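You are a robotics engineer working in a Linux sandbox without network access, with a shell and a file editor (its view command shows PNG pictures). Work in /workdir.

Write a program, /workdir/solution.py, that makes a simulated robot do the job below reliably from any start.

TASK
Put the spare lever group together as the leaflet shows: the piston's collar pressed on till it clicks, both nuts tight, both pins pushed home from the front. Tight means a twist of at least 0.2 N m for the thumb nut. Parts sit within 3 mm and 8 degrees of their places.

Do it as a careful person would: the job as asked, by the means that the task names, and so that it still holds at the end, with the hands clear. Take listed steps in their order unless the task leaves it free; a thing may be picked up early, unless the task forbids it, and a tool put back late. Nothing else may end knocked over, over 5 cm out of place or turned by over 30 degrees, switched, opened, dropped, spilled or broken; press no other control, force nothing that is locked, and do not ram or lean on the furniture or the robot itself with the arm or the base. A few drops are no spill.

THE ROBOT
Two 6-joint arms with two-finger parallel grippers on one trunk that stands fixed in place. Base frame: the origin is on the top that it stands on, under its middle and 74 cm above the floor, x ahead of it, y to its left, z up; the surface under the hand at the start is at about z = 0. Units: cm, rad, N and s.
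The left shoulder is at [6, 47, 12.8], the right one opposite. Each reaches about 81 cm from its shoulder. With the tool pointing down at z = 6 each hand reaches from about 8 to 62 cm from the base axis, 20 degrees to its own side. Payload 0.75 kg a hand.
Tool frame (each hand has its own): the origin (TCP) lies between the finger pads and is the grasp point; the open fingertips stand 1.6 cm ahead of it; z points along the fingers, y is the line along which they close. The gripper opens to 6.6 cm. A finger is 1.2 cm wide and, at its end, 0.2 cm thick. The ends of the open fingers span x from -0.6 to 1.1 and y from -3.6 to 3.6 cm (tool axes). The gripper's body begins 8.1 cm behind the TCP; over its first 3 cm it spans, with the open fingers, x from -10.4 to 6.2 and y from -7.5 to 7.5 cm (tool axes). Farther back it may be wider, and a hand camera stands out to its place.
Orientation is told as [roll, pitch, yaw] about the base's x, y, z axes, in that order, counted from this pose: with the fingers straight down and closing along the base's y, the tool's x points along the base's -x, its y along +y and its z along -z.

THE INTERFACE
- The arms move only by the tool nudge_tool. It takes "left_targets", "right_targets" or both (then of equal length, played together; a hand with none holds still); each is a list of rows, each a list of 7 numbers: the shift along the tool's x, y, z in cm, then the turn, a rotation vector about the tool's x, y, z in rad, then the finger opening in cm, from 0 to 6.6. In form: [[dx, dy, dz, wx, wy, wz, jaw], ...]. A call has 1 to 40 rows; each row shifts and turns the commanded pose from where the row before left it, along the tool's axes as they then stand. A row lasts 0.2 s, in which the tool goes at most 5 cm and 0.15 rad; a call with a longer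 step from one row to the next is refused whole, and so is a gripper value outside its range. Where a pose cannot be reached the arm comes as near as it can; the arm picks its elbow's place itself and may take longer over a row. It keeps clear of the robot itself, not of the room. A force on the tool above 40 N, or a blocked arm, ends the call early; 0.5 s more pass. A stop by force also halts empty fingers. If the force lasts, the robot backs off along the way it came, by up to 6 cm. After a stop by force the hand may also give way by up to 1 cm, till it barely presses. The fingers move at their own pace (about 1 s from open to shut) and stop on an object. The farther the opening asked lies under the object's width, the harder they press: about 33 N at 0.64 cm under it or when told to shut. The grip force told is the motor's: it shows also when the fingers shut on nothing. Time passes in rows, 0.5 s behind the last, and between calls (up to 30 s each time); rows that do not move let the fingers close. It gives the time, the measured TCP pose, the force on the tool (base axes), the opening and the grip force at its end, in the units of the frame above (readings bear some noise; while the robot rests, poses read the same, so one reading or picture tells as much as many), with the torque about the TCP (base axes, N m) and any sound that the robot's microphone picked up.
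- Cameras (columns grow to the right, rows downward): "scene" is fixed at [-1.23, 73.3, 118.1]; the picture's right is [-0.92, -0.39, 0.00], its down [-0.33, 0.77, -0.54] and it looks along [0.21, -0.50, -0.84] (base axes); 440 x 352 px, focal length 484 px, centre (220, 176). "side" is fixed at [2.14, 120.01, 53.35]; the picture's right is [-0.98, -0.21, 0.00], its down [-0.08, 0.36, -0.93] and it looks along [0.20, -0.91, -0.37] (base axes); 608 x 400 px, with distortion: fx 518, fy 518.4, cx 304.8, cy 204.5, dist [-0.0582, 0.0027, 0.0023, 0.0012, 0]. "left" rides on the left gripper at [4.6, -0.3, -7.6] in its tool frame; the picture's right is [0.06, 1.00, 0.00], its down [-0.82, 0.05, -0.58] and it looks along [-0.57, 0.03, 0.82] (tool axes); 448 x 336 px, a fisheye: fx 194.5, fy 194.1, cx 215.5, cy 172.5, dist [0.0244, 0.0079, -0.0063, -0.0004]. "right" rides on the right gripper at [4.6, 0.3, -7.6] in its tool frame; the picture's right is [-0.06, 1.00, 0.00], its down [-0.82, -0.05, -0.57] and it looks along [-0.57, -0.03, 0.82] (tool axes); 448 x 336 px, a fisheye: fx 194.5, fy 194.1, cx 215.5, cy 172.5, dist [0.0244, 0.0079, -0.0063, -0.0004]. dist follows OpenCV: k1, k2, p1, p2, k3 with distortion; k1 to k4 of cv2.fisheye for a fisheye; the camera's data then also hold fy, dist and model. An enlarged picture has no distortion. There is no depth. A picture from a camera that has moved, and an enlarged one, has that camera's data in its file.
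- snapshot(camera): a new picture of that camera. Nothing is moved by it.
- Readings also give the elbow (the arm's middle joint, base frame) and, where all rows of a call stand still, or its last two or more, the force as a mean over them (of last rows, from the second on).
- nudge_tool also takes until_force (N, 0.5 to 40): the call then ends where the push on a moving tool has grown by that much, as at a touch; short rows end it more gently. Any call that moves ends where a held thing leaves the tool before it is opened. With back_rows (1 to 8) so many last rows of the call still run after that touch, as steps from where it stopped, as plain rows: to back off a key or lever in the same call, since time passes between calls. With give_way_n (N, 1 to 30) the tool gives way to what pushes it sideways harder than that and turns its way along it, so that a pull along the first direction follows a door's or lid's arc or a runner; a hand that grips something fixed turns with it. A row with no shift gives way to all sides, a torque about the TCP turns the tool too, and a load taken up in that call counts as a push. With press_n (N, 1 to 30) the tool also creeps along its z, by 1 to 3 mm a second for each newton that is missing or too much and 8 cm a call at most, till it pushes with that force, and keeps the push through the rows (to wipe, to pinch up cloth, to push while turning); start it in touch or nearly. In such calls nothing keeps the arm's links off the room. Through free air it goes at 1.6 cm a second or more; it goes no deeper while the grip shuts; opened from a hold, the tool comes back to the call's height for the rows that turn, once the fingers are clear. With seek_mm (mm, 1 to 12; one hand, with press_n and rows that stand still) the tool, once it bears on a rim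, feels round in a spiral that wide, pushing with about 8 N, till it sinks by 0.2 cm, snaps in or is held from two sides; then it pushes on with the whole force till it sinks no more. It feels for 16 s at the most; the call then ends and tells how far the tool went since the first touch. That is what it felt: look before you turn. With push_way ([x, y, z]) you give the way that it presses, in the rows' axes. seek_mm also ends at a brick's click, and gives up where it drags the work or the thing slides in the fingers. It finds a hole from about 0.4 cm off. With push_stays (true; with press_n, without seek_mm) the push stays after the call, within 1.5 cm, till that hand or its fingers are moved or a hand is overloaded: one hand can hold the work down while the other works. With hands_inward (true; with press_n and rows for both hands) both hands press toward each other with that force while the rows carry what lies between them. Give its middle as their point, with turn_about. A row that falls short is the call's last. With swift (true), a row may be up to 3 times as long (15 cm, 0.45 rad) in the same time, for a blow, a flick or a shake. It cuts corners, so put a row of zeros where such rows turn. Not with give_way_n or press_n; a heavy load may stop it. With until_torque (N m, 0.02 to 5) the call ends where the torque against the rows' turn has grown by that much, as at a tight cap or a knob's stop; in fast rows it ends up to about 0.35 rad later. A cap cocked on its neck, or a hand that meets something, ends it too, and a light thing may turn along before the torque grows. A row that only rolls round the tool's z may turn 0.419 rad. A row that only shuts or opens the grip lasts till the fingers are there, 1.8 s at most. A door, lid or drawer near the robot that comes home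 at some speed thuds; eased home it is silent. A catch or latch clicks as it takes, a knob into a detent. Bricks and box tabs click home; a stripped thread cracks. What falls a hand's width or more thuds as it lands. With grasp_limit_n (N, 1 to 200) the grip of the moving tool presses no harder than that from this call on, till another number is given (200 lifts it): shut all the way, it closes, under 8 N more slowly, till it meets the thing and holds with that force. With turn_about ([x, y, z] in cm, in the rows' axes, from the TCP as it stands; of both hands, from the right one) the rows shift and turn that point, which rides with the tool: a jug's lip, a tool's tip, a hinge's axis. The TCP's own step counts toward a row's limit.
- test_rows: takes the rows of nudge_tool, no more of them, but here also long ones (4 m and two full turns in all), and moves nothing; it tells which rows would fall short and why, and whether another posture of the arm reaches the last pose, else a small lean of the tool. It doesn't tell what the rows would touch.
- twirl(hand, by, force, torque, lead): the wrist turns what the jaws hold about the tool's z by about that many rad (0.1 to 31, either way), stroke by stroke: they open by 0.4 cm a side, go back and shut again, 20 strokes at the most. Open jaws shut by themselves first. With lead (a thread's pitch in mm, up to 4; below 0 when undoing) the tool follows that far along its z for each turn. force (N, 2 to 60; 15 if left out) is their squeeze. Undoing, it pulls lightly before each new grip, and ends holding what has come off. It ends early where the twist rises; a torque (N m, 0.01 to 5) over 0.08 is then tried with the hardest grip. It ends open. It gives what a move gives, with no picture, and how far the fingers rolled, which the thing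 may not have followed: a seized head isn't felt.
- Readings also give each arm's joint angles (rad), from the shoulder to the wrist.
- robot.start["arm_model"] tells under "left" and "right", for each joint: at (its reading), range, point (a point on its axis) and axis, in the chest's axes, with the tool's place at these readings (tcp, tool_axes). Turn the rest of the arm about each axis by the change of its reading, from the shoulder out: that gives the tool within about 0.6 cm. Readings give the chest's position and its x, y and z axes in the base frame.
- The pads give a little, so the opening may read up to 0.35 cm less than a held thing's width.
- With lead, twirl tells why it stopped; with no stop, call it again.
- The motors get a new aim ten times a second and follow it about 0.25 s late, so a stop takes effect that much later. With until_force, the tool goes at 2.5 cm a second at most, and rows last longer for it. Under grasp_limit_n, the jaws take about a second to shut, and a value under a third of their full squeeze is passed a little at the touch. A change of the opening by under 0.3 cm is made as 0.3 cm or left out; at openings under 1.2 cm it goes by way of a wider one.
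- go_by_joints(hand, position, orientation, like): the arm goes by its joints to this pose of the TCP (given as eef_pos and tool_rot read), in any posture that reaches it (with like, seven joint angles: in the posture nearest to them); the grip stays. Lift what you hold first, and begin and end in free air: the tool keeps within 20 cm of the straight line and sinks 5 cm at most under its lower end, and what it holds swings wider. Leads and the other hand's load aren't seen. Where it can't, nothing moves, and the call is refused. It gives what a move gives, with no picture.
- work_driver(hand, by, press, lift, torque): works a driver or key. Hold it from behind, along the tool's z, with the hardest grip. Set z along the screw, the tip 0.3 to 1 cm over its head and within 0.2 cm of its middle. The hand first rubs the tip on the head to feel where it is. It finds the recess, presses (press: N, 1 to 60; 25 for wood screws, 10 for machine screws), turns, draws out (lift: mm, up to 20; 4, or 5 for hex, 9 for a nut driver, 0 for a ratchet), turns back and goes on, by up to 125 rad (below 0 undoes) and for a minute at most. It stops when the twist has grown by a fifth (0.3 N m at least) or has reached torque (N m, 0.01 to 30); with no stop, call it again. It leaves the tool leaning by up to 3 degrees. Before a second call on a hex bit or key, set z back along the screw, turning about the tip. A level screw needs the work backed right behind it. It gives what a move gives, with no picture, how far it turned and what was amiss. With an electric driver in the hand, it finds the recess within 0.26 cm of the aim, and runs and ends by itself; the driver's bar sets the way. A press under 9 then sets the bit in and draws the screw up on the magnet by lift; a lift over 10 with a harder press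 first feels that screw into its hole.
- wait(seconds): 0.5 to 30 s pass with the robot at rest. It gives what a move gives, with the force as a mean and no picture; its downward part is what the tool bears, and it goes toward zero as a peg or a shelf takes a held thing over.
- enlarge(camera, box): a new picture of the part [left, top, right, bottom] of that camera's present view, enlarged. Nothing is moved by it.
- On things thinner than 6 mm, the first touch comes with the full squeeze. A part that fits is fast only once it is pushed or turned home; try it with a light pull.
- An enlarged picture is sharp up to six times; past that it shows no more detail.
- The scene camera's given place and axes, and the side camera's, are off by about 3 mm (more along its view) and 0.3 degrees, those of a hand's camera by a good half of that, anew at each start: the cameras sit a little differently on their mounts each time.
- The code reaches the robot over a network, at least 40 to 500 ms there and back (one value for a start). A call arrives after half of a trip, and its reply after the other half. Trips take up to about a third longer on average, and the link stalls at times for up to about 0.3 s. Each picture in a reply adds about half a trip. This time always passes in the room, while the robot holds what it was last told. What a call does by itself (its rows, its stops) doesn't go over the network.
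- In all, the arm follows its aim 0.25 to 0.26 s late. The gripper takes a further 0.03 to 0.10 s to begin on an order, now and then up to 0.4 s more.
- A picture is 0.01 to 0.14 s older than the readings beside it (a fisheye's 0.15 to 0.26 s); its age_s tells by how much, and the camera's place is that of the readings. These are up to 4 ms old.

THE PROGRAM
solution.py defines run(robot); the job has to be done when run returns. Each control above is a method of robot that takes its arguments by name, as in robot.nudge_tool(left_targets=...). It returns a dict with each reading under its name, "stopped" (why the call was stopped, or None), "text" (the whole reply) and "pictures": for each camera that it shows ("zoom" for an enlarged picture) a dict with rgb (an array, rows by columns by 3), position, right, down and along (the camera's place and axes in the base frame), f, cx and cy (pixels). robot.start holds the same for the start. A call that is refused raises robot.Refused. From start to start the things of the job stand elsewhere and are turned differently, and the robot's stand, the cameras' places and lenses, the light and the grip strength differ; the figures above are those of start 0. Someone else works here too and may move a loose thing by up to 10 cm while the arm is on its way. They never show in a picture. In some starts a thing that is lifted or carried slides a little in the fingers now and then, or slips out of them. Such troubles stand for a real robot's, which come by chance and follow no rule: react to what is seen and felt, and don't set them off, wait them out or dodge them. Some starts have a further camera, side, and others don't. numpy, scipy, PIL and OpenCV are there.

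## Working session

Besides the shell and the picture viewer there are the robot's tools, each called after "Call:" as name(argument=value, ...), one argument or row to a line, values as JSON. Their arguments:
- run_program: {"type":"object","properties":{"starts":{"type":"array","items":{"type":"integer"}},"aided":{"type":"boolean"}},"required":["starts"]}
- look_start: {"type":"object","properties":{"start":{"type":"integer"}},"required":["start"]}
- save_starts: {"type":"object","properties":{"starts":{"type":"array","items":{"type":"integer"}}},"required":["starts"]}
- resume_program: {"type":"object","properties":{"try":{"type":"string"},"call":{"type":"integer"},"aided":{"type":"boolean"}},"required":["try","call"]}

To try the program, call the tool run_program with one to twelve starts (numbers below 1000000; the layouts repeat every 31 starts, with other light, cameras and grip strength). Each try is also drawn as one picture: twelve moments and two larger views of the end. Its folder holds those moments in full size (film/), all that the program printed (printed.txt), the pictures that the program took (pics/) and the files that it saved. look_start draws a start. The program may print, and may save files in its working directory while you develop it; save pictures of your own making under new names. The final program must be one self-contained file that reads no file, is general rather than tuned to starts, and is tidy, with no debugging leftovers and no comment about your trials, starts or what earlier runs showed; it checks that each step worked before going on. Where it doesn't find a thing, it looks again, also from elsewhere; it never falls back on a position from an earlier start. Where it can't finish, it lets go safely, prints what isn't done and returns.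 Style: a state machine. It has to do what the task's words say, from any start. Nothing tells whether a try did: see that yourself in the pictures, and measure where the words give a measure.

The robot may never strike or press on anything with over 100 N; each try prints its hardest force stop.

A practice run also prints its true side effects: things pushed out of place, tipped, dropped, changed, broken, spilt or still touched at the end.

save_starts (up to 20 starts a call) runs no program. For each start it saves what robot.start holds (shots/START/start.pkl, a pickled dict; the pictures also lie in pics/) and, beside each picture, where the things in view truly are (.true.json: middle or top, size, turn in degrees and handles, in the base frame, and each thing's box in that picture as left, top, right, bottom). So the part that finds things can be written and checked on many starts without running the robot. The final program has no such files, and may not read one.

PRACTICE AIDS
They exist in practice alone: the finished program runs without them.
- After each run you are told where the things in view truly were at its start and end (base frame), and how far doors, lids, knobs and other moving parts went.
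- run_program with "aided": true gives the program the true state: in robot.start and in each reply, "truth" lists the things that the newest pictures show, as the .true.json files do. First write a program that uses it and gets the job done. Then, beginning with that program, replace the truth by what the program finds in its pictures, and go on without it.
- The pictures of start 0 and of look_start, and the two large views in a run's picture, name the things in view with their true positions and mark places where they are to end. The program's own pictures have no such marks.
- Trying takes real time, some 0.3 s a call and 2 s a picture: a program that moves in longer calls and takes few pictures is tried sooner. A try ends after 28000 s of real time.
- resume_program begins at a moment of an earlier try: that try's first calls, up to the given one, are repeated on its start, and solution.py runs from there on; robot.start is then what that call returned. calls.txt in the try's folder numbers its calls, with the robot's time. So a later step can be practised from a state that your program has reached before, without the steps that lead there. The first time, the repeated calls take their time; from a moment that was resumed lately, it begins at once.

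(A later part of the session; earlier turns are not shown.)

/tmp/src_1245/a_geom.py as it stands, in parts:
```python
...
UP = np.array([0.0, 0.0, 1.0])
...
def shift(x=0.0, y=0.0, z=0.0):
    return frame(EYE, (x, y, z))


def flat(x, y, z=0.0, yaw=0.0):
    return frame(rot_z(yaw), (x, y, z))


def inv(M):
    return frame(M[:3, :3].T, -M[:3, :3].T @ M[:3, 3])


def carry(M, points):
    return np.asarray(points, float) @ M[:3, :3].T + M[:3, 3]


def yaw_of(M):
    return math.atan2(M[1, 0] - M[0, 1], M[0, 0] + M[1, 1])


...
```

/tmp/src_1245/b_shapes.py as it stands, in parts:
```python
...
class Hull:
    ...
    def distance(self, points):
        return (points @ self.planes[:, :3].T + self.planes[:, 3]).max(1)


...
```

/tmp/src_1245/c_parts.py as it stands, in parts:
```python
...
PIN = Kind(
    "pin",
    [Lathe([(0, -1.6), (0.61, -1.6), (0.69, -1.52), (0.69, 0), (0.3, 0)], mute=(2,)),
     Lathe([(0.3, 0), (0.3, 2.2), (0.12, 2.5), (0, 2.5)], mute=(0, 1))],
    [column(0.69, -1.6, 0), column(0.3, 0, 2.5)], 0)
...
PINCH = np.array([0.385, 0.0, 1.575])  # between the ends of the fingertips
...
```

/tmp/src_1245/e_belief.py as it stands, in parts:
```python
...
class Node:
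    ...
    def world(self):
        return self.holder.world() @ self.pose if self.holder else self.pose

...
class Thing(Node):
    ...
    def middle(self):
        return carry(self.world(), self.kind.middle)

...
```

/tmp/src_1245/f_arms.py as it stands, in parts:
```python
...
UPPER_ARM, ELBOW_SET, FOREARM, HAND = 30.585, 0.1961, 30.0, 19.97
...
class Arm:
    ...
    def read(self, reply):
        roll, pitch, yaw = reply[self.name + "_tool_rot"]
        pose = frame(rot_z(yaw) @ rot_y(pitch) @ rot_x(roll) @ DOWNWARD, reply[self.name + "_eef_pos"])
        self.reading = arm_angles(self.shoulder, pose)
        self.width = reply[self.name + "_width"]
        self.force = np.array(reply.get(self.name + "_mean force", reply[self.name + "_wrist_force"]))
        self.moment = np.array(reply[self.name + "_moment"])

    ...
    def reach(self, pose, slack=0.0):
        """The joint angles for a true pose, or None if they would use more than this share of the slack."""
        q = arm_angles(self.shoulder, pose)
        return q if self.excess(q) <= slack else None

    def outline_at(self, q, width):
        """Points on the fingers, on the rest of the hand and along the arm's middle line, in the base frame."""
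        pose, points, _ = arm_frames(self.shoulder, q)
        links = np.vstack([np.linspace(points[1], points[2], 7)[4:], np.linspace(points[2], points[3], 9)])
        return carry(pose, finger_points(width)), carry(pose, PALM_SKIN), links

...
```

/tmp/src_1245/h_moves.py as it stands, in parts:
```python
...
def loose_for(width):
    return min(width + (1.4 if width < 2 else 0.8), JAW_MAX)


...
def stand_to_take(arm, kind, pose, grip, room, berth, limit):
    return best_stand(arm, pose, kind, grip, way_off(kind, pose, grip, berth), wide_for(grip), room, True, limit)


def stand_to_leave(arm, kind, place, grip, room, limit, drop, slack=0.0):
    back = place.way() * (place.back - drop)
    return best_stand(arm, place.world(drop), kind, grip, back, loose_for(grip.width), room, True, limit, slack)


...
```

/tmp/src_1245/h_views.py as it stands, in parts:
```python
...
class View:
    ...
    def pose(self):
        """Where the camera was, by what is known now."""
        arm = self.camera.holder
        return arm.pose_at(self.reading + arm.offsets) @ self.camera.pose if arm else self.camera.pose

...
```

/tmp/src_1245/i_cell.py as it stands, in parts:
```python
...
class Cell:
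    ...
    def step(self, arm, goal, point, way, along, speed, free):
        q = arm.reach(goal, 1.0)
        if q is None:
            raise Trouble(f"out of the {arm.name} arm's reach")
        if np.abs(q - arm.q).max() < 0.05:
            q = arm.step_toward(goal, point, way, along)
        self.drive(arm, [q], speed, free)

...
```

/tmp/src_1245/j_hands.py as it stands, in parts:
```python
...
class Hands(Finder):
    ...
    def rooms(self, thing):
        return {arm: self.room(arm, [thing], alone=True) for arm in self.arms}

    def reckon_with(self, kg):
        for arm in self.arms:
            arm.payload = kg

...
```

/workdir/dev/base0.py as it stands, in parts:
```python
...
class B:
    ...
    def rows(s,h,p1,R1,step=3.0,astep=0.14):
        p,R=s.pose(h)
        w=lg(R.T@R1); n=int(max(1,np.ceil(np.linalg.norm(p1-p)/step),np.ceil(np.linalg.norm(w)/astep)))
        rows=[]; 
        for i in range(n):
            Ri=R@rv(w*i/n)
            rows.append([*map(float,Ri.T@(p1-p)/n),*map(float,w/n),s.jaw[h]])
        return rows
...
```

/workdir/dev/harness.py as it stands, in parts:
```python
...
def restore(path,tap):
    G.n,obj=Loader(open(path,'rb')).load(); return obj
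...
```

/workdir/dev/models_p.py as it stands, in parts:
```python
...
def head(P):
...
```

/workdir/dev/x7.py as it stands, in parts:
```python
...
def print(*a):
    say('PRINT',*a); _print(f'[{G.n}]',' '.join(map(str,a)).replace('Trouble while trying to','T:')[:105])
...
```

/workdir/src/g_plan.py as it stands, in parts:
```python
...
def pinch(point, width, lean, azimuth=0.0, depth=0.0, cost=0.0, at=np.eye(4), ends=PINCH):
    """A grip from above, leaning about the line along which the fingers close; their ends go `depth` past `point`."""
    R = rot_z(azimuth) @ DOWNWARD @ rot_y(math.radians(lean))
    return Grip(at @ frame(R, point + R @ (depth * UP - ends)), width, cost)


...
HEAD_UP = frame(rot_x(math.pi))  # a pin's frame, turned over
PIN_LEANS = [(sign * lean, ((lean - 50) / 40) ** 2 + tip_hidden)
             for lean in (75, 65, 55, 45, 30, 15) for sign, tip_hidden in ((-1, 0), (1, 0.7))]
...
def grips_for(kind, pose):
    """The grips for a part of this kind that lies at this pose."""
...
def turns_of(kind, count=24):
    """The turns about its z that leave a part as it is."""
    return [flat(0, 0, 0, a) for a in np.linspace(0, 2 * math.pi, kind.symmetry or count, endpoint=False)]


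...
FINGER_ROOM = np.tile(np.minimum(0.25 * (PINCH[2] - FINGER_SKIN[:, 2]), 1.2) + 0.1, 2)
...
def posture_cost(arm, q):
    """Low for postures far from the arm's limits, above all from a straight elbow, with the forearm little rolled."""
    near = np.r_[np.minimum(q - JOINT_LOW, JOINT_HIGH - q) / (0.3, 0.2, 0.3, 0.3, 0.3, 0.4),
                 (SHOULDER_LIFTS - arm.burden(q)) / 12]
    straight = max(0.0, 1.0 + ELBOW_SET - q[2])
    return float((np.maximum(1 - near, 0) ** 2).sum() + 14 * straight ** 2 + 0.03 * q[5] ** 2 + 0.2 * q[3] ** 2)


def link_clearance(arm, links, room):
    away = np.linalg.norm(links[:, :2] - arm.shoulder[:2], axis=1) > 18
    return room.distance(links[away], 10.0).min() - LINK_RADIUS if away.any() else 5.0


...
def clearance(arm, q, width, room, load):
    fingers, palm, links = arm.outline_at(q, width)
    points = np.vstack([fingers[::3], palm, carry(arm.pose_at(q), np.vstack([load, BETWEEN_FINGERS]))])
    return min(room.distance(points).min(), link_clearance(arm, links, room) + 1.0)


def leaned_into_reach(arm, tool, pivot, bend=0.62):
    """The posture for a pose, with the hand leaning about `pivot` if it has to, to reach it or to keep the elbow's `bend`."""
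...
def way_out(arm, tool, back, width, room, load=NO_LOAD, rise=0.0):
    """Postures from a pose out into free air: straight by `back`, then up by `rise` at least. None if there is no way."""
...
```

View /tmp/m.png

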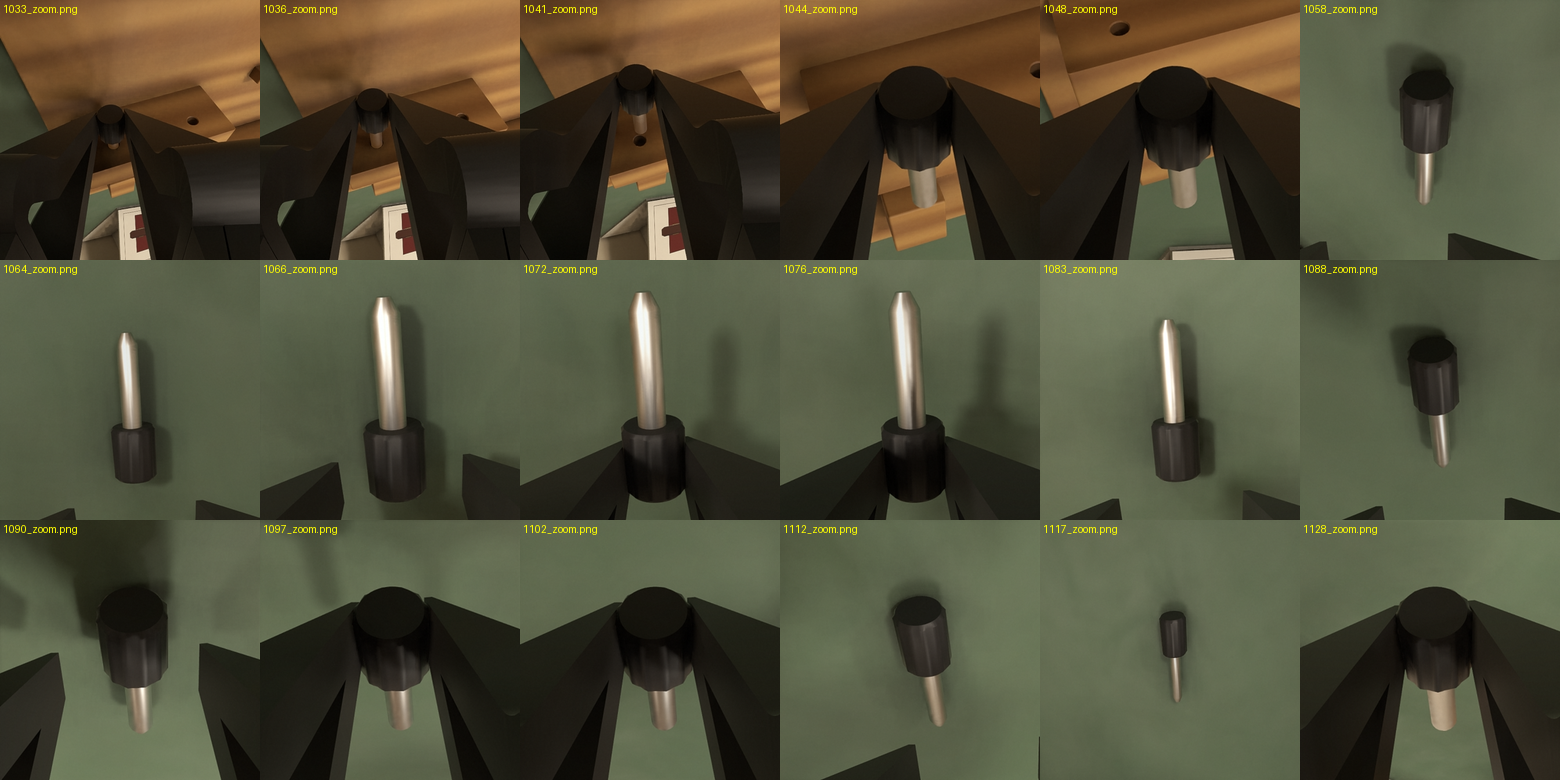

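```bash
cd /workdir; for d in runs/*_start*; do s=${d##*start}; if [ $((s % 31)) -eq 25 ]; then echo $d $(ls $d | grep ck_ | tr '\n' ' '); fi; done; cat dev/off.py; grep -n "def draw_closer" -A42 src/k_fit.py
```

```text
runs/039_start25
runs/040_start25 ck_s.pkl
runs/049_start25 ck_00.pkl ck_01.pkl ck_02.pkl ck_03.pkl ck_04.pkl ck_05.pkl ck_06.pkl ck_07.pkl ck_08.pkl ck_09.pkl ck_10.pkl ck_11.pkl ck_12.pkl ck_13.pkl ck_14.pkl ck_15.pkl ck_16.pkl ck_17.pkl ck_18.pkl ck_19.pkl ck_t1026.pkl ck_t1051.pkl ck_t442.pkl ck_t780.pkl
runs/055_start118 ck_00.pkl ck_01.pkl ck_02.pkl ck_03.pkl ck_04.pkl ck_05.pkl ck_06.pkl ck_07.pkl ck_08.pkl ck_09.pkl ck_10.pkl ck_11.pkl ck_12.pkl ck_13.pkl ck_14.pkl ck_15.pkl ck_16.pkl ck_17.pkl ck_18.pkl ck_19.pkl ck_20.pkl ck_t1047.pkl ck_t222.pkl ck_t277.pkl ck_t343.pkl
runs/058_start149 ck_00.pkl ck_01.pkl ck_02.pkl ck_03.pkl ck_04.pkl ck_05.pkl ck_06.pkl ck_07.pkl ck_08.pkl ck_09.pkl ck_10.pkl ck_11.pkl ck_12.pkl ck_13.pkl ck_14.pkl ck_15.pkl ck_16.pkl ck_17.pkl ck_18.pkl ck_19.pkl ck_20.pkl ck_t183.pkl ck_t235.pkl ck_t242.pkl ck_t351.pkl
runs/063_start211 ck_00.pkl ck_01.pkl ck_02.pkl ck_03.pkl ck_04.pkl ck_05.pkl ck_06.pkl ck_07.pkl ck_08.pkl ck_09.pkl ck_10.pkl ck_11.pkl ck_12.pkl ck_13.pkl ck_14.pkl ck_15.pkl ck_16.pkl ck_17.pkl ck_18.pkl ck_19.pkl ck_20.pkl ck_t246.pkl ck_t982.pkl
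runs/067_start1017
runs/068_start242 ck_00.pkl ck_t116.pkl ck_t134.pkl ck_t156.pkl ck_t287.pkl ck_t414.pkl
runs/085_start242 ck_t489.pkl ck_t504.pkl ck_t518.pkl ck_t533.pkl
runs/086_start273 ck_00.pkl ck_01.pkl ck_02.pkl ck_03.pkl ck_04.pkl ck_05.pkl ck_06.pkl ck_07.pkl ck_t284.pkl ck_t433.pkl ck_t447.pkl
runs/089_start273 ck_08.pkl
runs/101_start1048
"""Offline planning on saved starts."""
import sys,glob,json,pickle,time
src=''.join(open(f).read()+'\n\n' for f in sorted(glob.glob('/workdir/src/*.py')))
DEV={'draw':0}
exec(compile(src,'src','exec')); exec(open('/workdir/dev/harness.py').read())
G.log=open('/tmp/off.log','w')
class Fake:
    def __init__(s,i): s.start=pickle.load(open(f'/workdir/shots/{i}/start.pkl','rb'))
def truths(i):
    return list({(t['name'],tuple(t['centre'])):t for f in glob.glob(f'/workdir/shots/{i}/pics/*.true.json') for t in json.load(open(f))['things']}.values())
def load_pic(path):
    d=json.load(open(path+'.json')); d['rgb']=np.array(Image.open(path+'.png').convert('RGB')); return d
62:    def draw_closer(self, head):
63-        """Pull the group head a few centimetres toward a shoulder, by the foot of its post."""
64-        grips = [pinch((POST_X, 0, 4.5), 3.2, lean, depth=0.5) for lean in (-50, -60, -70)]
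65-        arm, tool = self.stand_over(head, grips, 3.0, 3.2, [], Place(head, np.eye(4), 3.0, axis=-EYE[0]))
66-        post, tail = carry(head.pose, [(POST_X, 0, 0), (TRAILS_X, 0, 0)])
67-        way = unit((arm.shoulder - post) * (1, 1, 0))
68-
69-        def pulled(distance):
70-            return flat(*(post + way * distance)[:2], 0, math.atan2(*(tail - post - way * distance)[1::-1])) @ shift(-POST_X)
71-
72-        raised = carry(pulled(PULL), HEAD.points) + UP
73-        if self.room(arm, [head], alone=True).distance(raised).min() < 0.9 or self.ease(arm, tool(0.0), 0.9) > 0.4:
74-            raise Trouble("no room to pull the group head closer")
75-        self.play(arm, arm.rows_to_rest())
76-        self.set_jaw(arm, 0.0, grasp_limit_n=200)
77-        gone = 0.0
78-        for _ in range(12):
79-            if gone < PULL - 0.3 and norm(arm.force) < 30:
80-                gone += self.shove(arm, way, 0.6) or 0.0
81-        self.play(arm, arm.rows_to_rest())
82-        self.set_jaw(arm, 3.2, rows=3)
83-        head.put(pulled(gone), spread(0.5, 0.02, 0.003, 0.08))
84-        self.withdraw(arm, [head])
85-        self.sight(arm, head)
86-
87-    def push_down(self, arm, most, limit):
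88-        """Aim up to `most` cm below what the hand meets, till a snap is heard or the force is `limit`, then ease off.
89-
90-        Gives the tool's pose at its lowest.
91-        """
92-        self.snapped, beyond, sunk = False, 0.0, 0.0
93-        while beyond < most and sunk < 3.0 and norm(arm.force) < limit and not self.snapped:
94-            step = 0.4 if 0.5 < beyond and norm(arm.force) < limit - 10 else 0.25
95-            went = self.shove(arm, -UP, step)
96-            if went is None:
97-                return arm.world()
98-            beyond, sunk = max(0.0, beyond + step - went), sunk + went
99-        deepest = arm.world()
100-        self.shove(arm, UP, beyond)
101-        return deepest
102-
103-    def press_collar(self, collar, piston):
104-        """Press on the collar's boss with the fingertips on both sides of the rod, till it clicks."""
```

```bash
cd /workdir; cat > dev/pm.py <<'E'
exec(open('/workdir/dev/off.py').read())
def load(a):
    job=restore('/workdir/runs/%s_start%s/ck_%s.pkl'%tuple(a.split(':')),None)
    for t in job.cell.things: t.__dict__.setdefault('refuted',[])
    for s in job.steps:
        if s.thing.kind is PIN and s.place and not isinstance(s.place,PinHole): s.place.__class__=PinHole; s.place.slides=s.place.pose[0,3]<-1
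    return job
def table(job):
    cell=job.cell; step=next(s for s in job.steps if not s.done); thing=step.thing; cell.reckon_with(thing.kind.kg)
    print(step.text,'head',job.head.middle().round(1),round(math.degrees(yaw_of(job.head.world()))))
    for arm,room in cell.rooms(thing).items():
        out=[]
        for (lean,c),g in zip(PIN_LEANS,grips_for(PIN,thing.world())):
            st=stand_to_leave(arm,PIN,step.place,g,room,30.0,step.place.drop)
            tk=stand_to_take(arm,PIN,thing.world(),g,room,thing.berth,30.0)
            out.append(f'{lean}:'+(f'{st.cost:.1f}' if st else '-')+'/'+(f'{tk.cost:.1f}' if tk else '-'))
        print('  ',arm.name,' '.join(out))
if __name__=='__main__':
    for a in sys.argv[1:]:
        job=load(a); print(a,end=' '); table(job)
        M=flat(43.45,-4.2,0,math.radians(79)); job.head.pose=M; table(job)
E
python3 dev/pm.py 063:211:16 063:211:17 058:149:17 055:118:17
```

```text
063:211:16 put a pin in head [44.3 -0.3  7.9] 79
   left -75:-/- 75:-/- -65:-/- 65:-/- -55:-/- 55:-/- -45:-/- 45:-/- -30:-/- 30:-/- -15:-/- 15:-/-
   right -75:-/0.3 75:0.8/0.6 -65:-/0.9 65:0.8/0.2 -55:-/- 55:-/0.8 -45:-/- 45:-/1.3 -30:-/- 30:-/- -15:-/- 15:-/-
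put a pin in head [44.2 -0.3  7.9] 79
   left -75:-/- 75:-/- -65:-/- 65:-/- -55:-/- 55:-/- -45:-/- 45:-/- -30:-/- 30:-/- -15:-/- 15:-/-
   right -75:-/0.3 75:0.8/0.6 -65:-/0.9 65:0.8/0.2 -55:-/- 55:-/0.8 -45:-/- 45:-/1.3 -30:-/- 30:-/- -15:-/- 15:-/-
063:211:17 put a pin in head [44.3 -0.5  7.9] 79
   left -75:-/- 75:-/- -65:-/- 65:-/- -55:-/- 55:-/- -45:-/- 45:-/- -30:-/- 30:-/- -15:-/- 15:-/-
   right -75:-/0.2 75:5.9/0.6 -65:-/0.2 65:2.1/0.2 -55:-/0.3 55:-/0.3 -45:-/- 45:-/0.6 -30:-/- 30:-/2.6 -15:-/- 15:-/-
put a pin in head [44.2 -0.3  7.9] 79
   left -75:-/- 75:-/- -65:-/- 65:-/- -55:-/- 55:-/- -45:-/- 45:-/- -30:-/- 30:-/- -15:-/- 15:-/-
   right -75:-/0.2 75:6.2/0.6 -65:-/0.2 65:-/0.2 -55:-/0.3 55:-/0.3 -45:-/- 45:-/0.6 -30:-/- 30:-/2.6 -15:-/- 15:-/-
058:149:17 put a pin in head [44.4 -0.5  7.9] 78
   left -75:-/- 75:-/- -65:-/- 65:-/- -55:-/- 55:-/- -45:-/- 45:-/- -30:-/- 30:-/- -15:-/- 15:-/-
   right -75:-/0.2 75:5.7/0.6 -65:-/0.2 65:2.1/0.2 -55:-/0.3 55:-/0.3 -45:-/- 45:-/0.6 -30:-/- 30:-/2.7 -15:-/- 15:-/-
put a pin in head [44.2 -0.3  7.9] 79
   left -75:-/- 75:-/- -65:-/- 65:-/- -55:-/- 55:-/- -45:-/- 45:-/- -30:-/- 30:-/- -15:-/- 15:-/-
   right -75:-/0.2 75:6.1/0.6 -65:-/0.2 65:2.1/0.2 -55:-/0.3 55:-/0.3 -45:-/- 45:-/0.6 -30:-/- 30:-/2.7 -15:-/- 15:-/-
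055:118:17 put a pin in head [44.3 -0.4  7.9] 79
   left -75:-/- 75:-/- -65:-/- 65:-/- -55:-/- 55:-/- -45:-/- 45:-/- -30:-/- 30:-/- -15:-/- 15:-/-
   right -75:-/0.2 75:6.3/0.6 -65:-/0.2 65:-/0.2 -55:-/0.3 55:-/0.3 -45:-/- 45:-/0.6 -30:-/- 30:-/2.6 -15:-/- 15:-/-
put a pin in head [44.2 -0.3  7.9] 79
   left -75:-/- 75:-/- -65:-/- 65:-/- -55:-/- 55:-/- -45:-/- 45:-/- -30:-/- 30:-/- -15:-/- 15:-/-
   right -75:-/0.2 75:6.3/0.6 -65:-/0.2 65:-/0.2 -55:-/0.3 55:-/0.3 -45:-/- 45:-/0.6 -30:-/- 30:-/2.6 -15:-/- 15:-/-
```

```bash
cd /workdir; cat > dev/pm2.py <<'E'
exec(open('/workdir/dev/pm.py').read().split("if __name__")[0])
def detail(job,leans):
    cell=job.cell; step=next(s for s in job.steps if not s.done); thing=step.thing; cell.reckon_with(thing.kind.kg); place=step.place
    for arm,room in cell.rooms(thing).items():
        if arm.name!='right': continue
        for lean in leans:
            g=pinch((0,0,0.95),1.38,lean,depth=0.35,at=HEAD_UP); rows=[]
            pose=place.world(place.drop); back=place.way()*(place.back-place.drop); w=loose_for(1.38)
            for k,turn in enumerate(turns_of(PIN)):
                q,qb=(arm.reach(shift(*back*t)@pose@turn@g.pose) for t in (0,1))
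                if q is None or qb is None: continue
                f,p,l=arm.outline_at(q,w)
                way=way_out(arm,pose@turn@g.pose,back,w,room,carry(inv(g.pose),PIN.points))
                rows.append(f'[{k} pc {max(posture_cost(arm,q),posture_cost(arm,qb)):.1f} f {(room.distance(f,2.0)/FINGER_ROOM).min():.2f} p {room.distance(p,3.0).min():.1f} l {link_clearance(arm,l,room):.1f} {"W" if way else "-"}]')
            st=stand_to_leave(arm,PIN,place,g,room,30.0,place.drop); tk=stand_to_take(arm,PIN,thing.world(),g,room,thing.berth,30.0)
            print(lean,st and round(st.cost,1),tk and round(tk.cost,1),' '.join(rows[:7]))
job=load(sys.argv[1]); detail(job,[55,60,65,70,75,80,85,90,95,100,110,-75,-85,-95,-105])
E
python3 dev/pm2.py 055:118:17; grep -n "def push_pin" -B22 -A40 src/k_fit.py
```

```text
55 None 0.3 [11 pc 1.8 f -0.47 p -0.0 l -1.6 -] [12 pc 1.7 f 0.27 p 0.3 l -0.5 -]
60 None 0.2 [10 pc 2.2 f -0.79 p -0.0 l -1.4 -] [11 pc 0.9 f -0.36 p -0.0 l 0.0 -] [12 pc 1.0 f 0.34 p 1.9 l 1.3 -]
65 None 0.2 [10 pc 1.4 f -0.57 p 0.1 l -0.0 -] [11 pc 0.9 f -0.37 p 1.6 l 1.5 -] [12 pc 0.9 f 0.44 p 3.0 l 3.1 -] [15 pc 2.8 f -0.41 p 3.0 l 5.5 W]
70 2.6 0.1 [10 pc 1.2 f -0.46 p 0.2 l 0.2 -] [11 pc 0.9 f -0.34 p 2.3 l 3.1 W] [12 pc 0.8 f 0.34 p 3.0 l 4.9 W] [13 pc 1.5 f -0.12 p 3.0 l 5.5 W] [15 pc 1.5 f -0.42 p 3.0 l 5.5 W]
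75 6.3 0.6 [9 pc 2.2 f -0.56 p -4.2 l -4.3 -] [10 pc 1.1 f -0.46 p 0.1 l -0.0 -] [11 pc 1.0 f -0.25 p 1.8 l 4.8 W] [12 pc 0.9 f 0.01 p 3.0 l 5.5 W] [13 pc 1.3 f -0.11 p 3.0 l 5.5 W] [15 pc 0.9 f -0.44 p 3.0 l 5.5 W] [16 pc 4.4 f 0.31 p 3.0 l 5.5 W]
80 None 1.5 [9 pc 1.9 f -0.59 p -4.3 l -4.5 -] [10 pc 1.2 f -0.53 p -0.2 l -0.2 -] [11 pc 1.1 f -0.51 p 1.5 l 4.7 W] [12 pc 0.9 f -0.31 p 3.0 l 5.5 W] [13 pc 1.1 f -0.26 p 3.0 l 5.5 W] [15 pc 0.7 f -0.51 p 3.0 l 5.5 W] [16 pc 2.2 f 0.02 p 3.0 l 5.5 W]
85 None 3.6 [9 pc 1.8 f -0.64 p -4.2 l -4.7 -] [10 pc 1.3 f -0.56 p -0.6 l -0.3 -] [11 pc 1.1 f -0.37 p 1.3 l 3.5 W] [12 pc 1.0 f -0.52 p 3.0 l 5.5 W] [13 pc 1.0 f -0.58 p 3.0 l 5.5 W] [15 pc 0.7 f -0.54 p 3.0 l 5.5 W] [16 pc 1.1 f -0.26 p 3.0 l 5.5 W]
90 None None [9 pc 1.7 f -0.74 p -4.1 l -4.7 -] [10 pc 1.4 f -0.73 p -0.7 l -0.5 -] [11 pc 1.2 f -0.57 p 1.1 l 2.5 -] [12 pc 1.1 f -0.53 p 2.9 l 5.5 W] [13 pc 0.9 f -0.47 p 3.0 l 5.5 W] [15 pc 0.6 f -0.73 p 3.0 l 5.5 W] [16 pc 0.5 f -0.40 p 3.0 l 5.5 W]
95 None None [9 pc 1.9 f -0.90 p -4.2 l -4.6 -] [10 pc 1.5 f -0.77 p -0.6 l -1.2 -] [11 pc 1.3 f -0.56 p 1.0 l 2.1 -] [12 pc 1.2 f -0.43 p 2.7 l 5.5 -] [13 pc 0.9 f -0.44 p 2.8 l 5.5 -] [15 pc 0.4 f -0.88 p 3.0 l 5.5 W] [16 pc 0.2 f -0.61 p 3.0 l 5.5 W]
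100 None None [9 pc 2.4 f -1.02 p -4.2 l -4.4 -] [10 pc 1.7 f -0.90 p -1.0 l -2.2 -] [11 pc 1.4 f -0.44 p 0.9 l 2.0 -] [12 pc 1.3 f -0.35 p 2.6 l 5.5 -] [13 pc 1.1 f -0.47 p 2.6 l 5.5 -] [15 pc 0.3 f -0.98 p 3.0 l 5.5 W] [16 pc 0.2 f -0.83 p 3.0 l 5.5 W]
110 None None [11 pc 2.4 f -0.80 p 0.9 l 2.2 -] [12 pc 1.8 f -0.37 p 2.4 l 5.5 -] [13 pc 1.5 f -0.56 p 2.5 l 5.5 -] [15 pc 0.8 f -0.86 p 3.0 l 5.5 W] [16 pc 0.1 f -1.21 p 3.0 l 5.5 W] [17 pc 0.6 f -0.91 p 3.0 l 5.5 W]
-75 None 0.2 [0 pc 0.7 f 0.54 p -0.0 l 5.5 -] [1 pc 0.5 f -0.10 p 0.3 l 5.5 -] [2 pc 0.3 f -0.38 p 1.0 l 5.5 -] [3 pc 0.6 f -0.47 p 1.2 l 5.5 -] [22 pc 1.0 f -0.64 p -0.0 l 0.1 -] [23 pc 0.9 f -0.24 p -0.0 l 4.1 -]
-85 None 0.8 [0 pc 0.8 f -0.01 p 1.8 l 5.5 -] [1 pc 0.6 f -0.12 p 2.0 l 5.5 -] [2 pc 0.3 f -0.11 p 2.8 l 5.5 -] [3 pc 0.1 f -0.53 p 3.0 l 5.5 -] [4 pc 1.3 f 0.26 p 3.0 l 5.5 -] [21 pc 1.8 f -0.63 p -4.2 l -4.6 -] [22 pc 1.2 f -0.47 p -0.3 l -0.3 -]
-95 9.2 None [0 pc 1.1 f -0.42 p 2.0 l 5.5 -] [1 pc 0.8 f -0.55 p 2.1 l 5.5 W] [2 pc 0.4 f -0.56 p 2.6 l 5.5 W] [3 pc 0.1 f -0.55 p 3.0 l 5.5 W] [4 pc 0.2 f -0.17 p 3.0 l 5.5 W] [5 pc 5.1 f 0.20 p 3.0 l 5.5 W] [21 pc 1.8 f -0.63 p -4.3 l -4.6 -]
-105 None None [0 pc 1.3 f -0.30 p 2.0 l 5.5 -] [1 pc 1.1 f -0.52 p 2.1 l 5.5 -] [2 pc 1.2 f -0.66 p 2.5 l 5.5 W] [3 pc 0.2 f -0.80 p 3.0 l 5.5 W] [4 pc 0.0 f -0.64 p 3.0 l 5.5 W] [5 pc 1.4 f -0.20 p 3.0 l 5.5 W] [22 pc 2.1 f -0.66 p -0.8 l -2.6 -]
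131-        grips = [pinch((0, 0, 11.45), 2.4, lean, cost=(lean / 30) ** 2) for lean in (0, 10, -10, 20, -20, 30, -30, -40)]
132-        arm, tool = self.stand_over(piston, grips, 2.2, 2.4, [piston])
133-        self.look(arm, [piston.holder, piston])
134-        self.settle(arm, tool(2.0), tolerance=0.1)
135-        self.ease(arm, tool(0.0), 1.0)
136-        self.settle(arm, tool(0.0), tolerance=0.1, tries=3)
137-        self.play(arm, arm.rows_to_rest())
138-        self.set_jaw(arm, 0.0, grasp_limit_n=12.0)
139-        width = arm.width
140-        self.set_jaw(arm, 2.4, rows=3, grasp_limit_n=200)
141-        piston.put(piston.berth.pose, spread(0.04, 0.05, 0.004, 0.02), piston.holder, piston.berth)
142-        self.withdraw(arm, [piston])
143-        if not 0.3 < width < 1.0:
144-            raise Trouble(f"the end of the piston rod is felt {width:.2f} cm wide")
145-
146-    def gauge_pin(self, arm, pin):
147-        """How far the head of a pin that is in its holes is seen to stand off the lever."""
148-        self.belief.loosen(pin, np.diag([0.03, 0.25, 0.06, 0.07, 0.01, 0.07]) ** 2)
149-        if not self.look(arm, [pin.holder, pin], carry(pin.world(), CUBE * 2.5))[1]:
150-            self.sight(arm, pin)
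151-        return float((pin.pose - pin.berth.pose)[:3, 3] @ FRONT)
152-
153:    def push_pin(self, pin):
154-        """Push a pin on with the shut fingertips, slowly, till its head is seen and felt to lie on the lever."""
155-        pokes = [poke(1.6, 2.4, lean, cost, HEAD_UP) for lean, cost in PIN_LEANS]
156-        arm, tool = self.stand_over(pin, pokes, 1.6, 2.4, [pin])
157-        out = self.gauge_pin(arm, pin)
158-        for beyond in (0.08, 0.16, 0.25):
159-            self.set_jaw(arm, 0.0, rows=3)
160-            self.settle(arm, tool(out + 0.6), way=-arm.lane, tolerance=0.12, tries=3)
161-            felt_out = self.ease(arm, tool(-beyond), 0.35) - beyond
162-            self.ease(arm, tool(0.6), 0.3)
163-            self.ease(arm, tool(1.6), 1.0)
164-            self.set_jaw(arm, 2.4, rows=3)
165-            out = self.gauge_pin(arm, pin)
166-            if out < PIN_HOME and felt_out < 2 * PIN_HOME:
167-                break
168-        self.withdraw(arm, [pin])
169-        if out > 2 * PIN_HOME:
170-            raise Trouble(f"the pin stands {out:.2f} cm out")
171-
172-    def turning_stand(self, arm, nut):
173-        """The arm's posture at the start of a stroke on a nut, and the roll that there is room for; or None."""
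174-        spot = carry(nut.holder.world(), (*nut.pose[:2, 3], NUT_GRIP_Z))
175-        room = self.room(arm, [nut], alone=True)
176-        tool = frame(rot_z(math.atan2(*(spot - arm.shoulder)[1::-1])) @ DOWNWARD, spot + UP * PINCH[2])
177-        q = leaned_into_reach(arm, shift(z=1.8) @ tool, spot + UP * 1.8, 0.0)
178-        q = None if q is None else arm.reach(shift(z=-1.8) @ arm.pose_at(q))
179-        if q is None:
180-            return None
181-        rolls = np.arange(-2.7, 2.71, 0.05)
182-        free = [elbow_room(arm, np.r_[q[:5], roll], NUT_JAW, room) > 0.3 for roll in rolls]
183-        runs = [list(run) for fine, run in itertools.groupby(range(len(rolls)), free.__getitem__) if fine]
184-        if not runs:
185-            return None
186-        run = max(runs, key=lambda r: len(r) - 3 * abs(rolls[r].mean()))
187-        return np.r_[q[:5], rolls[run[0]]], min(rolls[run[-1]] - rolls[run[0]], 2.0)
188-
189-    def start_nut(self, arm, place, turn):
190-        """Press the held nut onto its stud till it is seen to sit on the thread."""
191-        nut, head = arm.held, place.holder
192-
193-        def tool(distance):
```

```bash
cd /workdir; cat > dev/pm3.py <<'E'
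exec(open('/workdir/dev/pm.py').read().split("if __name__")[0])
job=load(sys.argv[1]); cell=job.cell; step=next(s for s in job.steps if not s.done); thing=step.thing; cell.reckon_with(thing.kind.kg); place=step.place
arm=cell.arms[1]; room=cell.rooms(thing)[arm]
for lean in (60,65,70):
    g=pinch((0,0,0.95),1.38,lean,depth=0.35,at=HEAD_UP); turn=turns_of(PIN)[12]; w=loose_for(1.38); load_=carry(inv(g.pose),PIN.points)
    tool=place.world(place.drop)@turn@g.pose; back=place.way()*(place.back-place.drop)
    print(lean,'tool z',tool[:3,2].round(2),'at',tool[:3,3].round(1))
    for t in (0,.5,1):
        q=arm.reach(shift(*back*t)@tool,0.8); f,p,l=arm.outline_at(q,w)
        print('  back',t,q.round(2),f'f {(room.distance(f,2.0)/FINGER_ROOM).min():.2f} p {room.distance(p,3.0).min():.1f} l {link_clearance(arm,l,room):.1f}')
    tool=shift(*back)@tool; hanging=carry(tool,np.vstack([load_,PINCH])); pivot=np.r_[carry(tool,PINCH)[:2],hanging[:,2].min()]
    for h in np.arange(1.5,14,1.5):
        q=leaned_into_reach(arm,shift(z=h)@tool,pivot+UP*h)
        if q is None: print('  h',h,None); continue
        f,p,l=arm.outline_at(q,w)
        print('  h',h,q.round(2),f'f {(room.distance(f,2.0)/FINGER_ROOM).min():.2f} p {room.distance(p,3.0).min():.1f} l {link_clearance(arm,l,room):.1f} clr {clearance(arm,q,w,room,load_):.1f}', p[room.distance(p,3.0).argmin()].round(1), l[room.distance(l,10.).argmin()].round(1))
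c=cell.clutter
for z in range(0,29,2):
    print(z,[ (np.flatnonzero(c.solid[44:,int(y+66),z])[:1]+48).tolist() for y in (-18,-14,-10,-6,-2,2)])
print(ELBOW_SET)
E
python3 dev/pm3.py 055:118:17; python3 - <<'E'
import json,glob
for f in glob.glob('/workdir/shots/25/pics/*scene.true.json'):
    for t in json.load(open(f))['things']:
        if 'leaf' in t['name']: print(t)
E
```

```text
60 tool z [-0.32  0.95  0.  ] at [45.4 -5.9 14.8]
  back 0 [0.45 0.77 1.34 1.64 1.47 2.61] f 0.34 p 1.9 l 1.3
  back 0.5 [0.43 0.82 1.25 1.62 1.48 2.65] f 0.21 p 0.7 l -0.4
  back 1 [0.41 0.87 1.15 1.61 1.5  2.7 ] f 1.13 p -0.0 l -1.8
  h 1.5 [0.41 0.84 1.14 1.61 1.5  2.73] f 1.54 p -0.0 l -1.4 clr -0.4 [ 58.6 -25.   12.7] [ 55.4 -25.5  16.2]
  h 3.0 [0.41 0.82 1.13 1.6  1.5  2.77] f 1.54 p -0.0 l -1.2 clr -0.2 [ 58.6 -25.   14.2] [ 55.4 -25.5  17.7]
  h 4.5 [0.41 0.8  1.12 1.6  1.5  2.8 ] f 1.54 p -0.0 l -0.7 clr -0.0 [ 58.6 -25.   15.7] [ 55.4 -25.5  19.2]
  h 6.0 [0.41 0.78 1.11 1.6  1.5  2.83] f 1.54 p 0.1 l -0.4 clr 0.1 [ 58.6 -25.   17.2] [ 55.4 -25.5  20.7]
  h 7.5 [0.41 0.76 1.09 1.6  1.49 2.87] f 1.54 p 0.6 l -0.2 clr 0.6 [ 59.  -26.4  20. ] [ 55.4 -25.5  22.2]
  h 9.0 [0.41 0.75 1.07 1.6  1.5  2.88] f 1.54 p 0.6 l 0.2 clr 0.6 [ 59.1 -26.4  19.9] [ 55.4 -25.5  23.4]
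  h 10.5 [0.41 0.73 1.05 1.61 1.5  2.89] f 1.54 p 0.6 l 0.7 clr 0.6 [ 59.1 -26.3  21.2] [ 55.4 -25.5  24.7]
  h 12.0 [0.41 0.72 1.03 1.62 1.5  2.89] f 1.54 p 1.1 l 1.0 clr 1.1 [ 59.2 -26.2  22.6] [ 55.4 -25.5  25.9]
  h 13.5 [0.41 0.71 1.   1.63 1.5  2.91] f 1.54 p 1.2 l 1.4 clr 1.2 [ 59.3 -26.2  23.9] [ 55.4 -25.5  27.2]
65 tool z [-0.24  0.97  0.  ] at [45.2 -5.9 14.8]
  back 0 [0.46 0.72 1.45 1.69 1.39 2.55] f 0.44 p 3.0 l 3.1
  back 0.5 [0.44 0.76 1.36 1.67 1.41 2.59] f 0.26 p 2.1 l 1.5
  back 1 [0.42 0.81 1.27 1.66 1.42 2.64] f 1.05 p 0.3 l -0.1
  h 1.5 [0.42 0.78 1.27 1.65 1.42 2.67] f 1.54 p 0.7 l 0.3 clr 0.7 [ 57.2 -14.7  14.8] [ 53.6 -26.   16.2]
  h 3.0 [0.42 0.76 1.26 1.65 1.42 2.7 ] f 1.54 p 1.2 l 0.6 clr 1.2 [ 56.4 -24.3  14.2] [ 53.6 -26.   17.7]
  h 4.5 [0.42 0.73 1.25 1.64 1.41 2.74] f 1.54 p 1.5 l 0.9 clr 1.5 [ 57.2 -14.7  17.8] [ 53.6 -26.   19.2]
  h 6.0 [0.42 0.71 1.23 1.64 1.41 2.77] f 1.54 p 1.9 l 1.4 clr 1.9 [ 56.8 -25.8  17.2] [ 53.6 -26.   20.7]
  h 7.5 [0.42 0.69 1.22 1.63 1.41 2.81] f 1.54 p 2.3 l 1.5 clr 2.3 [ 57.2 -14.7  20.8] [ 53.6 -26.   22.2]
  h 9.0 [0.42 0.67 1.2  1.62 1.41 2.85] f 1.54 p 2.6 l 2.0 clr 2.6 [ 57.2 -27.2  20.2] [ 53.6 -26.   23.7]
  h 10.5 [0.42 0.66 1.17 1.62 1.41 2.89] f 1.54 p 2.7 l 2.5 clr 2.7 [ 57.2 -27.2  21.7] [ 53.6 -26.   25.2]
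  h 12.0 [0.42 0.64 1.15 1.63 1.41 2.89] f 1.54 p 3.0 l 2.8 clr 3.1 [ 53.6 -15.7  19.1] [ 53.6 -26.   26.4]
  h 13.5 [0.42 0.63 1.13 1.63 1.41 2.9 ] f 1.54 p 3.0 l 3.2 clr 3.3 [ 53.7 -15.6  20.5] [ 53.6 -26.   27.6]
70 tool z [-0.16  0.99  0.  ] at [45.1 -5.9 14.8]
  back 0 [0.47 0.67 1.54 1.76 1.32 2.49] f 0.34 p 3.0 l 4.9
  back 0.5 [0.45 0.71 1.47 1.74 1.33 2.53] f 0.35 p 3.0 l 3.3
  back 1 [0.42 0.75 1.38 1.72 1.35 2.57] f 0.96 p 1.2 l 1.7
  h 1.5 [0.42 0.72 1.38 1.71 1.34 2.61] f 1.54 p 1.4 l 2.0 clr 1.3 [ 56.3 -15.3  14.8] [ 51.8 -26.3  16.2]
  h 3.0 [0.42 0.7  1.37 1.7  1.34 2.64] f 1.54 p 2.1 l 2.4 clr 2.1 [ 56.3 -15.3  16.3] [ 51.8 -26.3  17.7]
  h 4.5 [0.42 0.67 1.36 1.69 1.33 2.68] f 1.54 p 2.3 l 2.7 clr 2.3 [ 56.3 -15.3  17.8] [ 51.8 -26.3  19.2]
  h 6.0 [0.42 0.65 1.35 1.68 1.33 2.71] f 1.54 p 2.9 l 3.2 clr 2.8 [ 56.3 -15.3  19.3] [ 51.8 -26.3  20.7]
  h 7.5 [0.42 0.63 1.33 1.68 1.32 2.75] f 1.54 p 3.0 l 3.3 clr 3.2 [ 52.5 -16.2  14.7] [ 51.8 -26.3  22.2]
  h 9.0 [0.42 0.61 1.31 1.67 1.32 2.79] f 1.54 p 3.0 l 3.7 clr 3.4 [ 52.5 -16.2  16.2] [ 51.8 -26.3  23.7]
  h 10.5 [0.42 0.59 1.29 1.66 1.32 2.83] f 1.54 p 3.0 l 4.2 clr 4.1 [ 52.5 -16.2  17.7] [ 51.8 -26.3  25.2]
  h 12.0 [0.42 0.57 1.27 1.65 1.31 2.87] f 1.54 p 3.0 l 4.6 clr 4.4 [ 52.5 -16.2  19.2] [ 51.8 -26.3  26.7]
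  h 13.5 [0.42 0.56 1.25 1.65 1.31 2.88] f 1.54 p 3.0 l 5.0 clr 4.9 [ 52.7 -16.1  20.6] [ 51.8 -26.4  27.9]
0 [[55], [55], [55], [55], [58], [55]]
2 [[55], [55], [55], [55], [58], [55]]
4 [[56], [56], [56], [56], [59], [56]]
6 [[56], [56], [56], [56], [59], [56]]
8 [[57], [57], [57], [57], [60], [57]]
10 [[57], [57], [57], [57], [60], [57]]
12 [[58], [58], [58], [58], [61], [58]]
14 [[58], [58], [58], [58], [61], [58]]
16 [[59], [59], [59], [59], [62], [59]]
18 [[60], [60], [60], [60], [63], [60]]
20 [[60], [60], [60], [60], [63], [60]]
22 [[61], [61], [61], [61], [64], [61]]
24 [[61], [61], [61], [61], [64], [61]]
26 [[62], [62], [62], [62], [65], [62]]
28 [[62], [62], [62], [62], [65], [62]]
0.1961
```

```bash
cd /workdir; python3 - <<'E'
import glob,re,os
best={}
for d in sorted(glob.glob('runs/*_start*')):
    s=int(d.split('start')[1])
    if all(os.path.exists(f'{d}/ck_{k:02d}.pkl') for k in (0,7,8,15,16,17,18,19)): best[s%31]=(d.split('/')[1].replace('_start',':'))
print(len(best),best)
import json; json.dump(best,open('dev/cks.json','w'))
E
cat dev/lay.py | head -20; sed -n 1,61p src/k_fit.py; sed -n 104,131p src/k_fit.py
```

```text
31 {10: '066:227', 2: '064:219', 23: '063:209', 5: '064:222', 7: '066:224', 1: '064:218', 11: '066:228', 16: '066:233', 18: '066:235', 19: '063:205', 22: '063:208', 9: '066:226', 14: '066:231', 15: '066:232', 21: '063:207', 25: '063:211', 28: '064:214', 29: '064:215', 6: '064:223', 0: '064:217', 3: '064:220', 8: '066:225', 12: '066:229', 17: '066:234', 24: '063:210', 26: '064:212', 27: '064:213', 13: '066:230', 20: '063:206', 30: '064:216', 4: '064:221'}
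from tools import *
import kin0 as K
def layout(i):
    W={}
    for f in glob.glob(f'/workdir/shots/{i}/pics/*.true.json'):
        for t in json.load(open(f))['things']:
            W.setdefault(t['name'],{})[tuple(t['centre'])]=t
    return {k:list(v.values()) for k,v in W.items()}
if __name__=='__main__':
  def slack(h,p):
    w=np.array(p)+[0,0,19.97]-K.SH[h]; return math.sqrt(max(60.3**2-w[2]**2,0))-math.hypot(w[0],w[1])
  names=set()
  for i in range(31):
    W=layout(i); names|=set(W)
    H=truthpose(W['spare group head'][0])@shift(-4)
    s=f"{i:2d} bore {H[0,3]:5.1f} {H[1,3]:5.1f} yaw {math.degrees(yaw_of(H)):5.0f} "
    for h in K.SH:
        s+=f"| {h[0]} bore24 {slack(h,carry(H,[0,0,24])):5.1f} bore17 {slack(h,carry(H,[0,0,17])):5.1f} st {slack(h,carry(H,[0,4.6,14])):5.1f} {slack(h,carry(H,[0,-4.6,14])):5.1f} "
    B=W.get('parts board',W['cylinder cover'])[0]
    s+=f"| B {B['centre'][0]:.0f} {B['centre'][1]:.0f} {B['yaw']:.0f} |"
# ---------------------------------------------------------------- pressing, screwing and pinning

NUT_SEAT_Z, NUT_GRIP_Z, NUT_JAW = 10.6, 11.4, 3.25
NUT_SINK = 0.125 / (2 * math.pi)  # cm for each rad
PIN_HOME = 0.09
PULL, TRAILS_X = 4.5, 7.0  # how far the group head is pulled, and the point of it that trails behind the post
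BEARING_TWIST, TIGHT_TWIST, FULL_TWIST, ROLL_FRICTION = 0.1, 0.24, 0.33, 0.04  # N m
PULL_UPS = 6


def roll_rows(angle, most):
    count = max(1, math.ceil(abs(angle) / most))
    return [[0.0] * 5 + [angle / count]] * count


class Strokes:
    """How an arm stands on a nut at the start of each stroke, and how far it can roll from there."""

    def __init__(self, nut, arm, q, span):
        self.nut, self.arm, self.span = nut, arm, span
        self.axes = nut.holder.world()[:3, :3].T @ arm.pose_at(q)[:3, :3]

    def tool(self, height=0.0):
        x, y, z = self.nut.pose[:3, 3]
        ends = np.array([x, y, max(NUT_GRIP_Z, z + 0.45) + height])
        return self.nut.holder.world() @ frame(self.axes, ends - self.axes @ ON_ROLL_AXIS)


class Fitter(Hands):
    """The skills that make the parts fast."""

    def __init__(self, robot):
        super().__init__(robot)
        self.stands_tried = []

    def stand_over(self, thing, grips, height, jaw, near, seat=None):
        """Bring the best-placed empty hand over a seated part; gives the arm, and its pose at a height over the grip."""
        seat, options = seat or thing.berth, []
        out = seat.way()
        for arm, (index, grip) in itertools.product(self.arms, enumerate(grips)):
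            room = self.room(arm, near, alone=True)
            stand = best_stand(arm, seat.world(), thing.kind, grip, out * height, grip.width + 0.1, room, False)
            if stand:
                options.append((stand.cost + grip.cost + self.stands_tried.count((thing, arm, index)), arm, index, stand))
        if not options:
            raise Trouble(f"no way for a hand to the {thing.kind.name}")
        _, arm, index, stand = min(options, key=lambda o: o[0])
        self.stands_tried.append((thing, arm, index))

        def tool(above):
            return seat.world(above) @ stand.turn @ grips[index].pose

        self.set_jaw(arm, jaw, rows=3)
        self.approach(arm, stand.way[-1])
        self.sight(arm, seat.holder)
        way = way_out(arm, tool(height - 0.1), out * 0.1, arm.width, self.room(arm, near, alone=True)) or stand.way
        self.drive(arm, way[:0:-1], 1.0)
        self.settle(arm, tool(height), way=-out, tolerance=0.2, slack=0.4, tries=3)
        arm.lane = out
        return arm, tool

        """Press on the collar's boss with the fingertips on both sides of the rod, till it clicks."""
        pokes = [poke(1.6, 1.8, lean, (lean / 16) ** 2) for lean in range(-30, 31, 5)]
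        arm, tool = self.stand_over(collar, pokes, 2.8, 2.6, [collar])
        self.set_jaw(arm, 1.85, rows=4)
        self.look(arm, [piston.holder, piston])
        self.settle(arm, tool(2.6))
        self.ease(arm, tool(0.5), 0.7)
        self.push_down(arm, 6.5, 37.0)
        clicked = self.snapped
        self.ease(arm, tool(3.0), 1.5)
        self.set_jaw(arm, 2.6, rows=3)
        self.withdraw(arm, [collar])
        if not clicked:
            raise Trouble("the collar has not clicked")

    def press_cover(self, cover, piston):
        """Press the cover down on both sides of the rod; tells how far above its seat it is felt to lie."""
        pokes = [poke(1.0, 5.4, lean, (lean / 16) ** 2) for lean in range(-40, 41, 8)]
        arm, tool = self.stand_over(cover, pokes, 3.0, 5.4, [cover])
        self.look(arm, [cover.holder, piston])
        self.ease(arm, tool(0.0), 0.7)
        height = carry(self.push_down(arm, 1.0, 30.0), PINCH)[2] - carry(tool(0.0), PINCH)[2]
        self.withdraw(arm, [cover, piston])
        return arm, height

    def square_piston(self, piston):
        """Pinch the flat end of the rod, which turns it into line with the post's."""
        grips = [pinch((0, 0, 11.45), 2.4, lean, cost=(lean / 30) ** 2) for lean in (0, 10, -10, 20, -20, 30, -30, -40)]
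```

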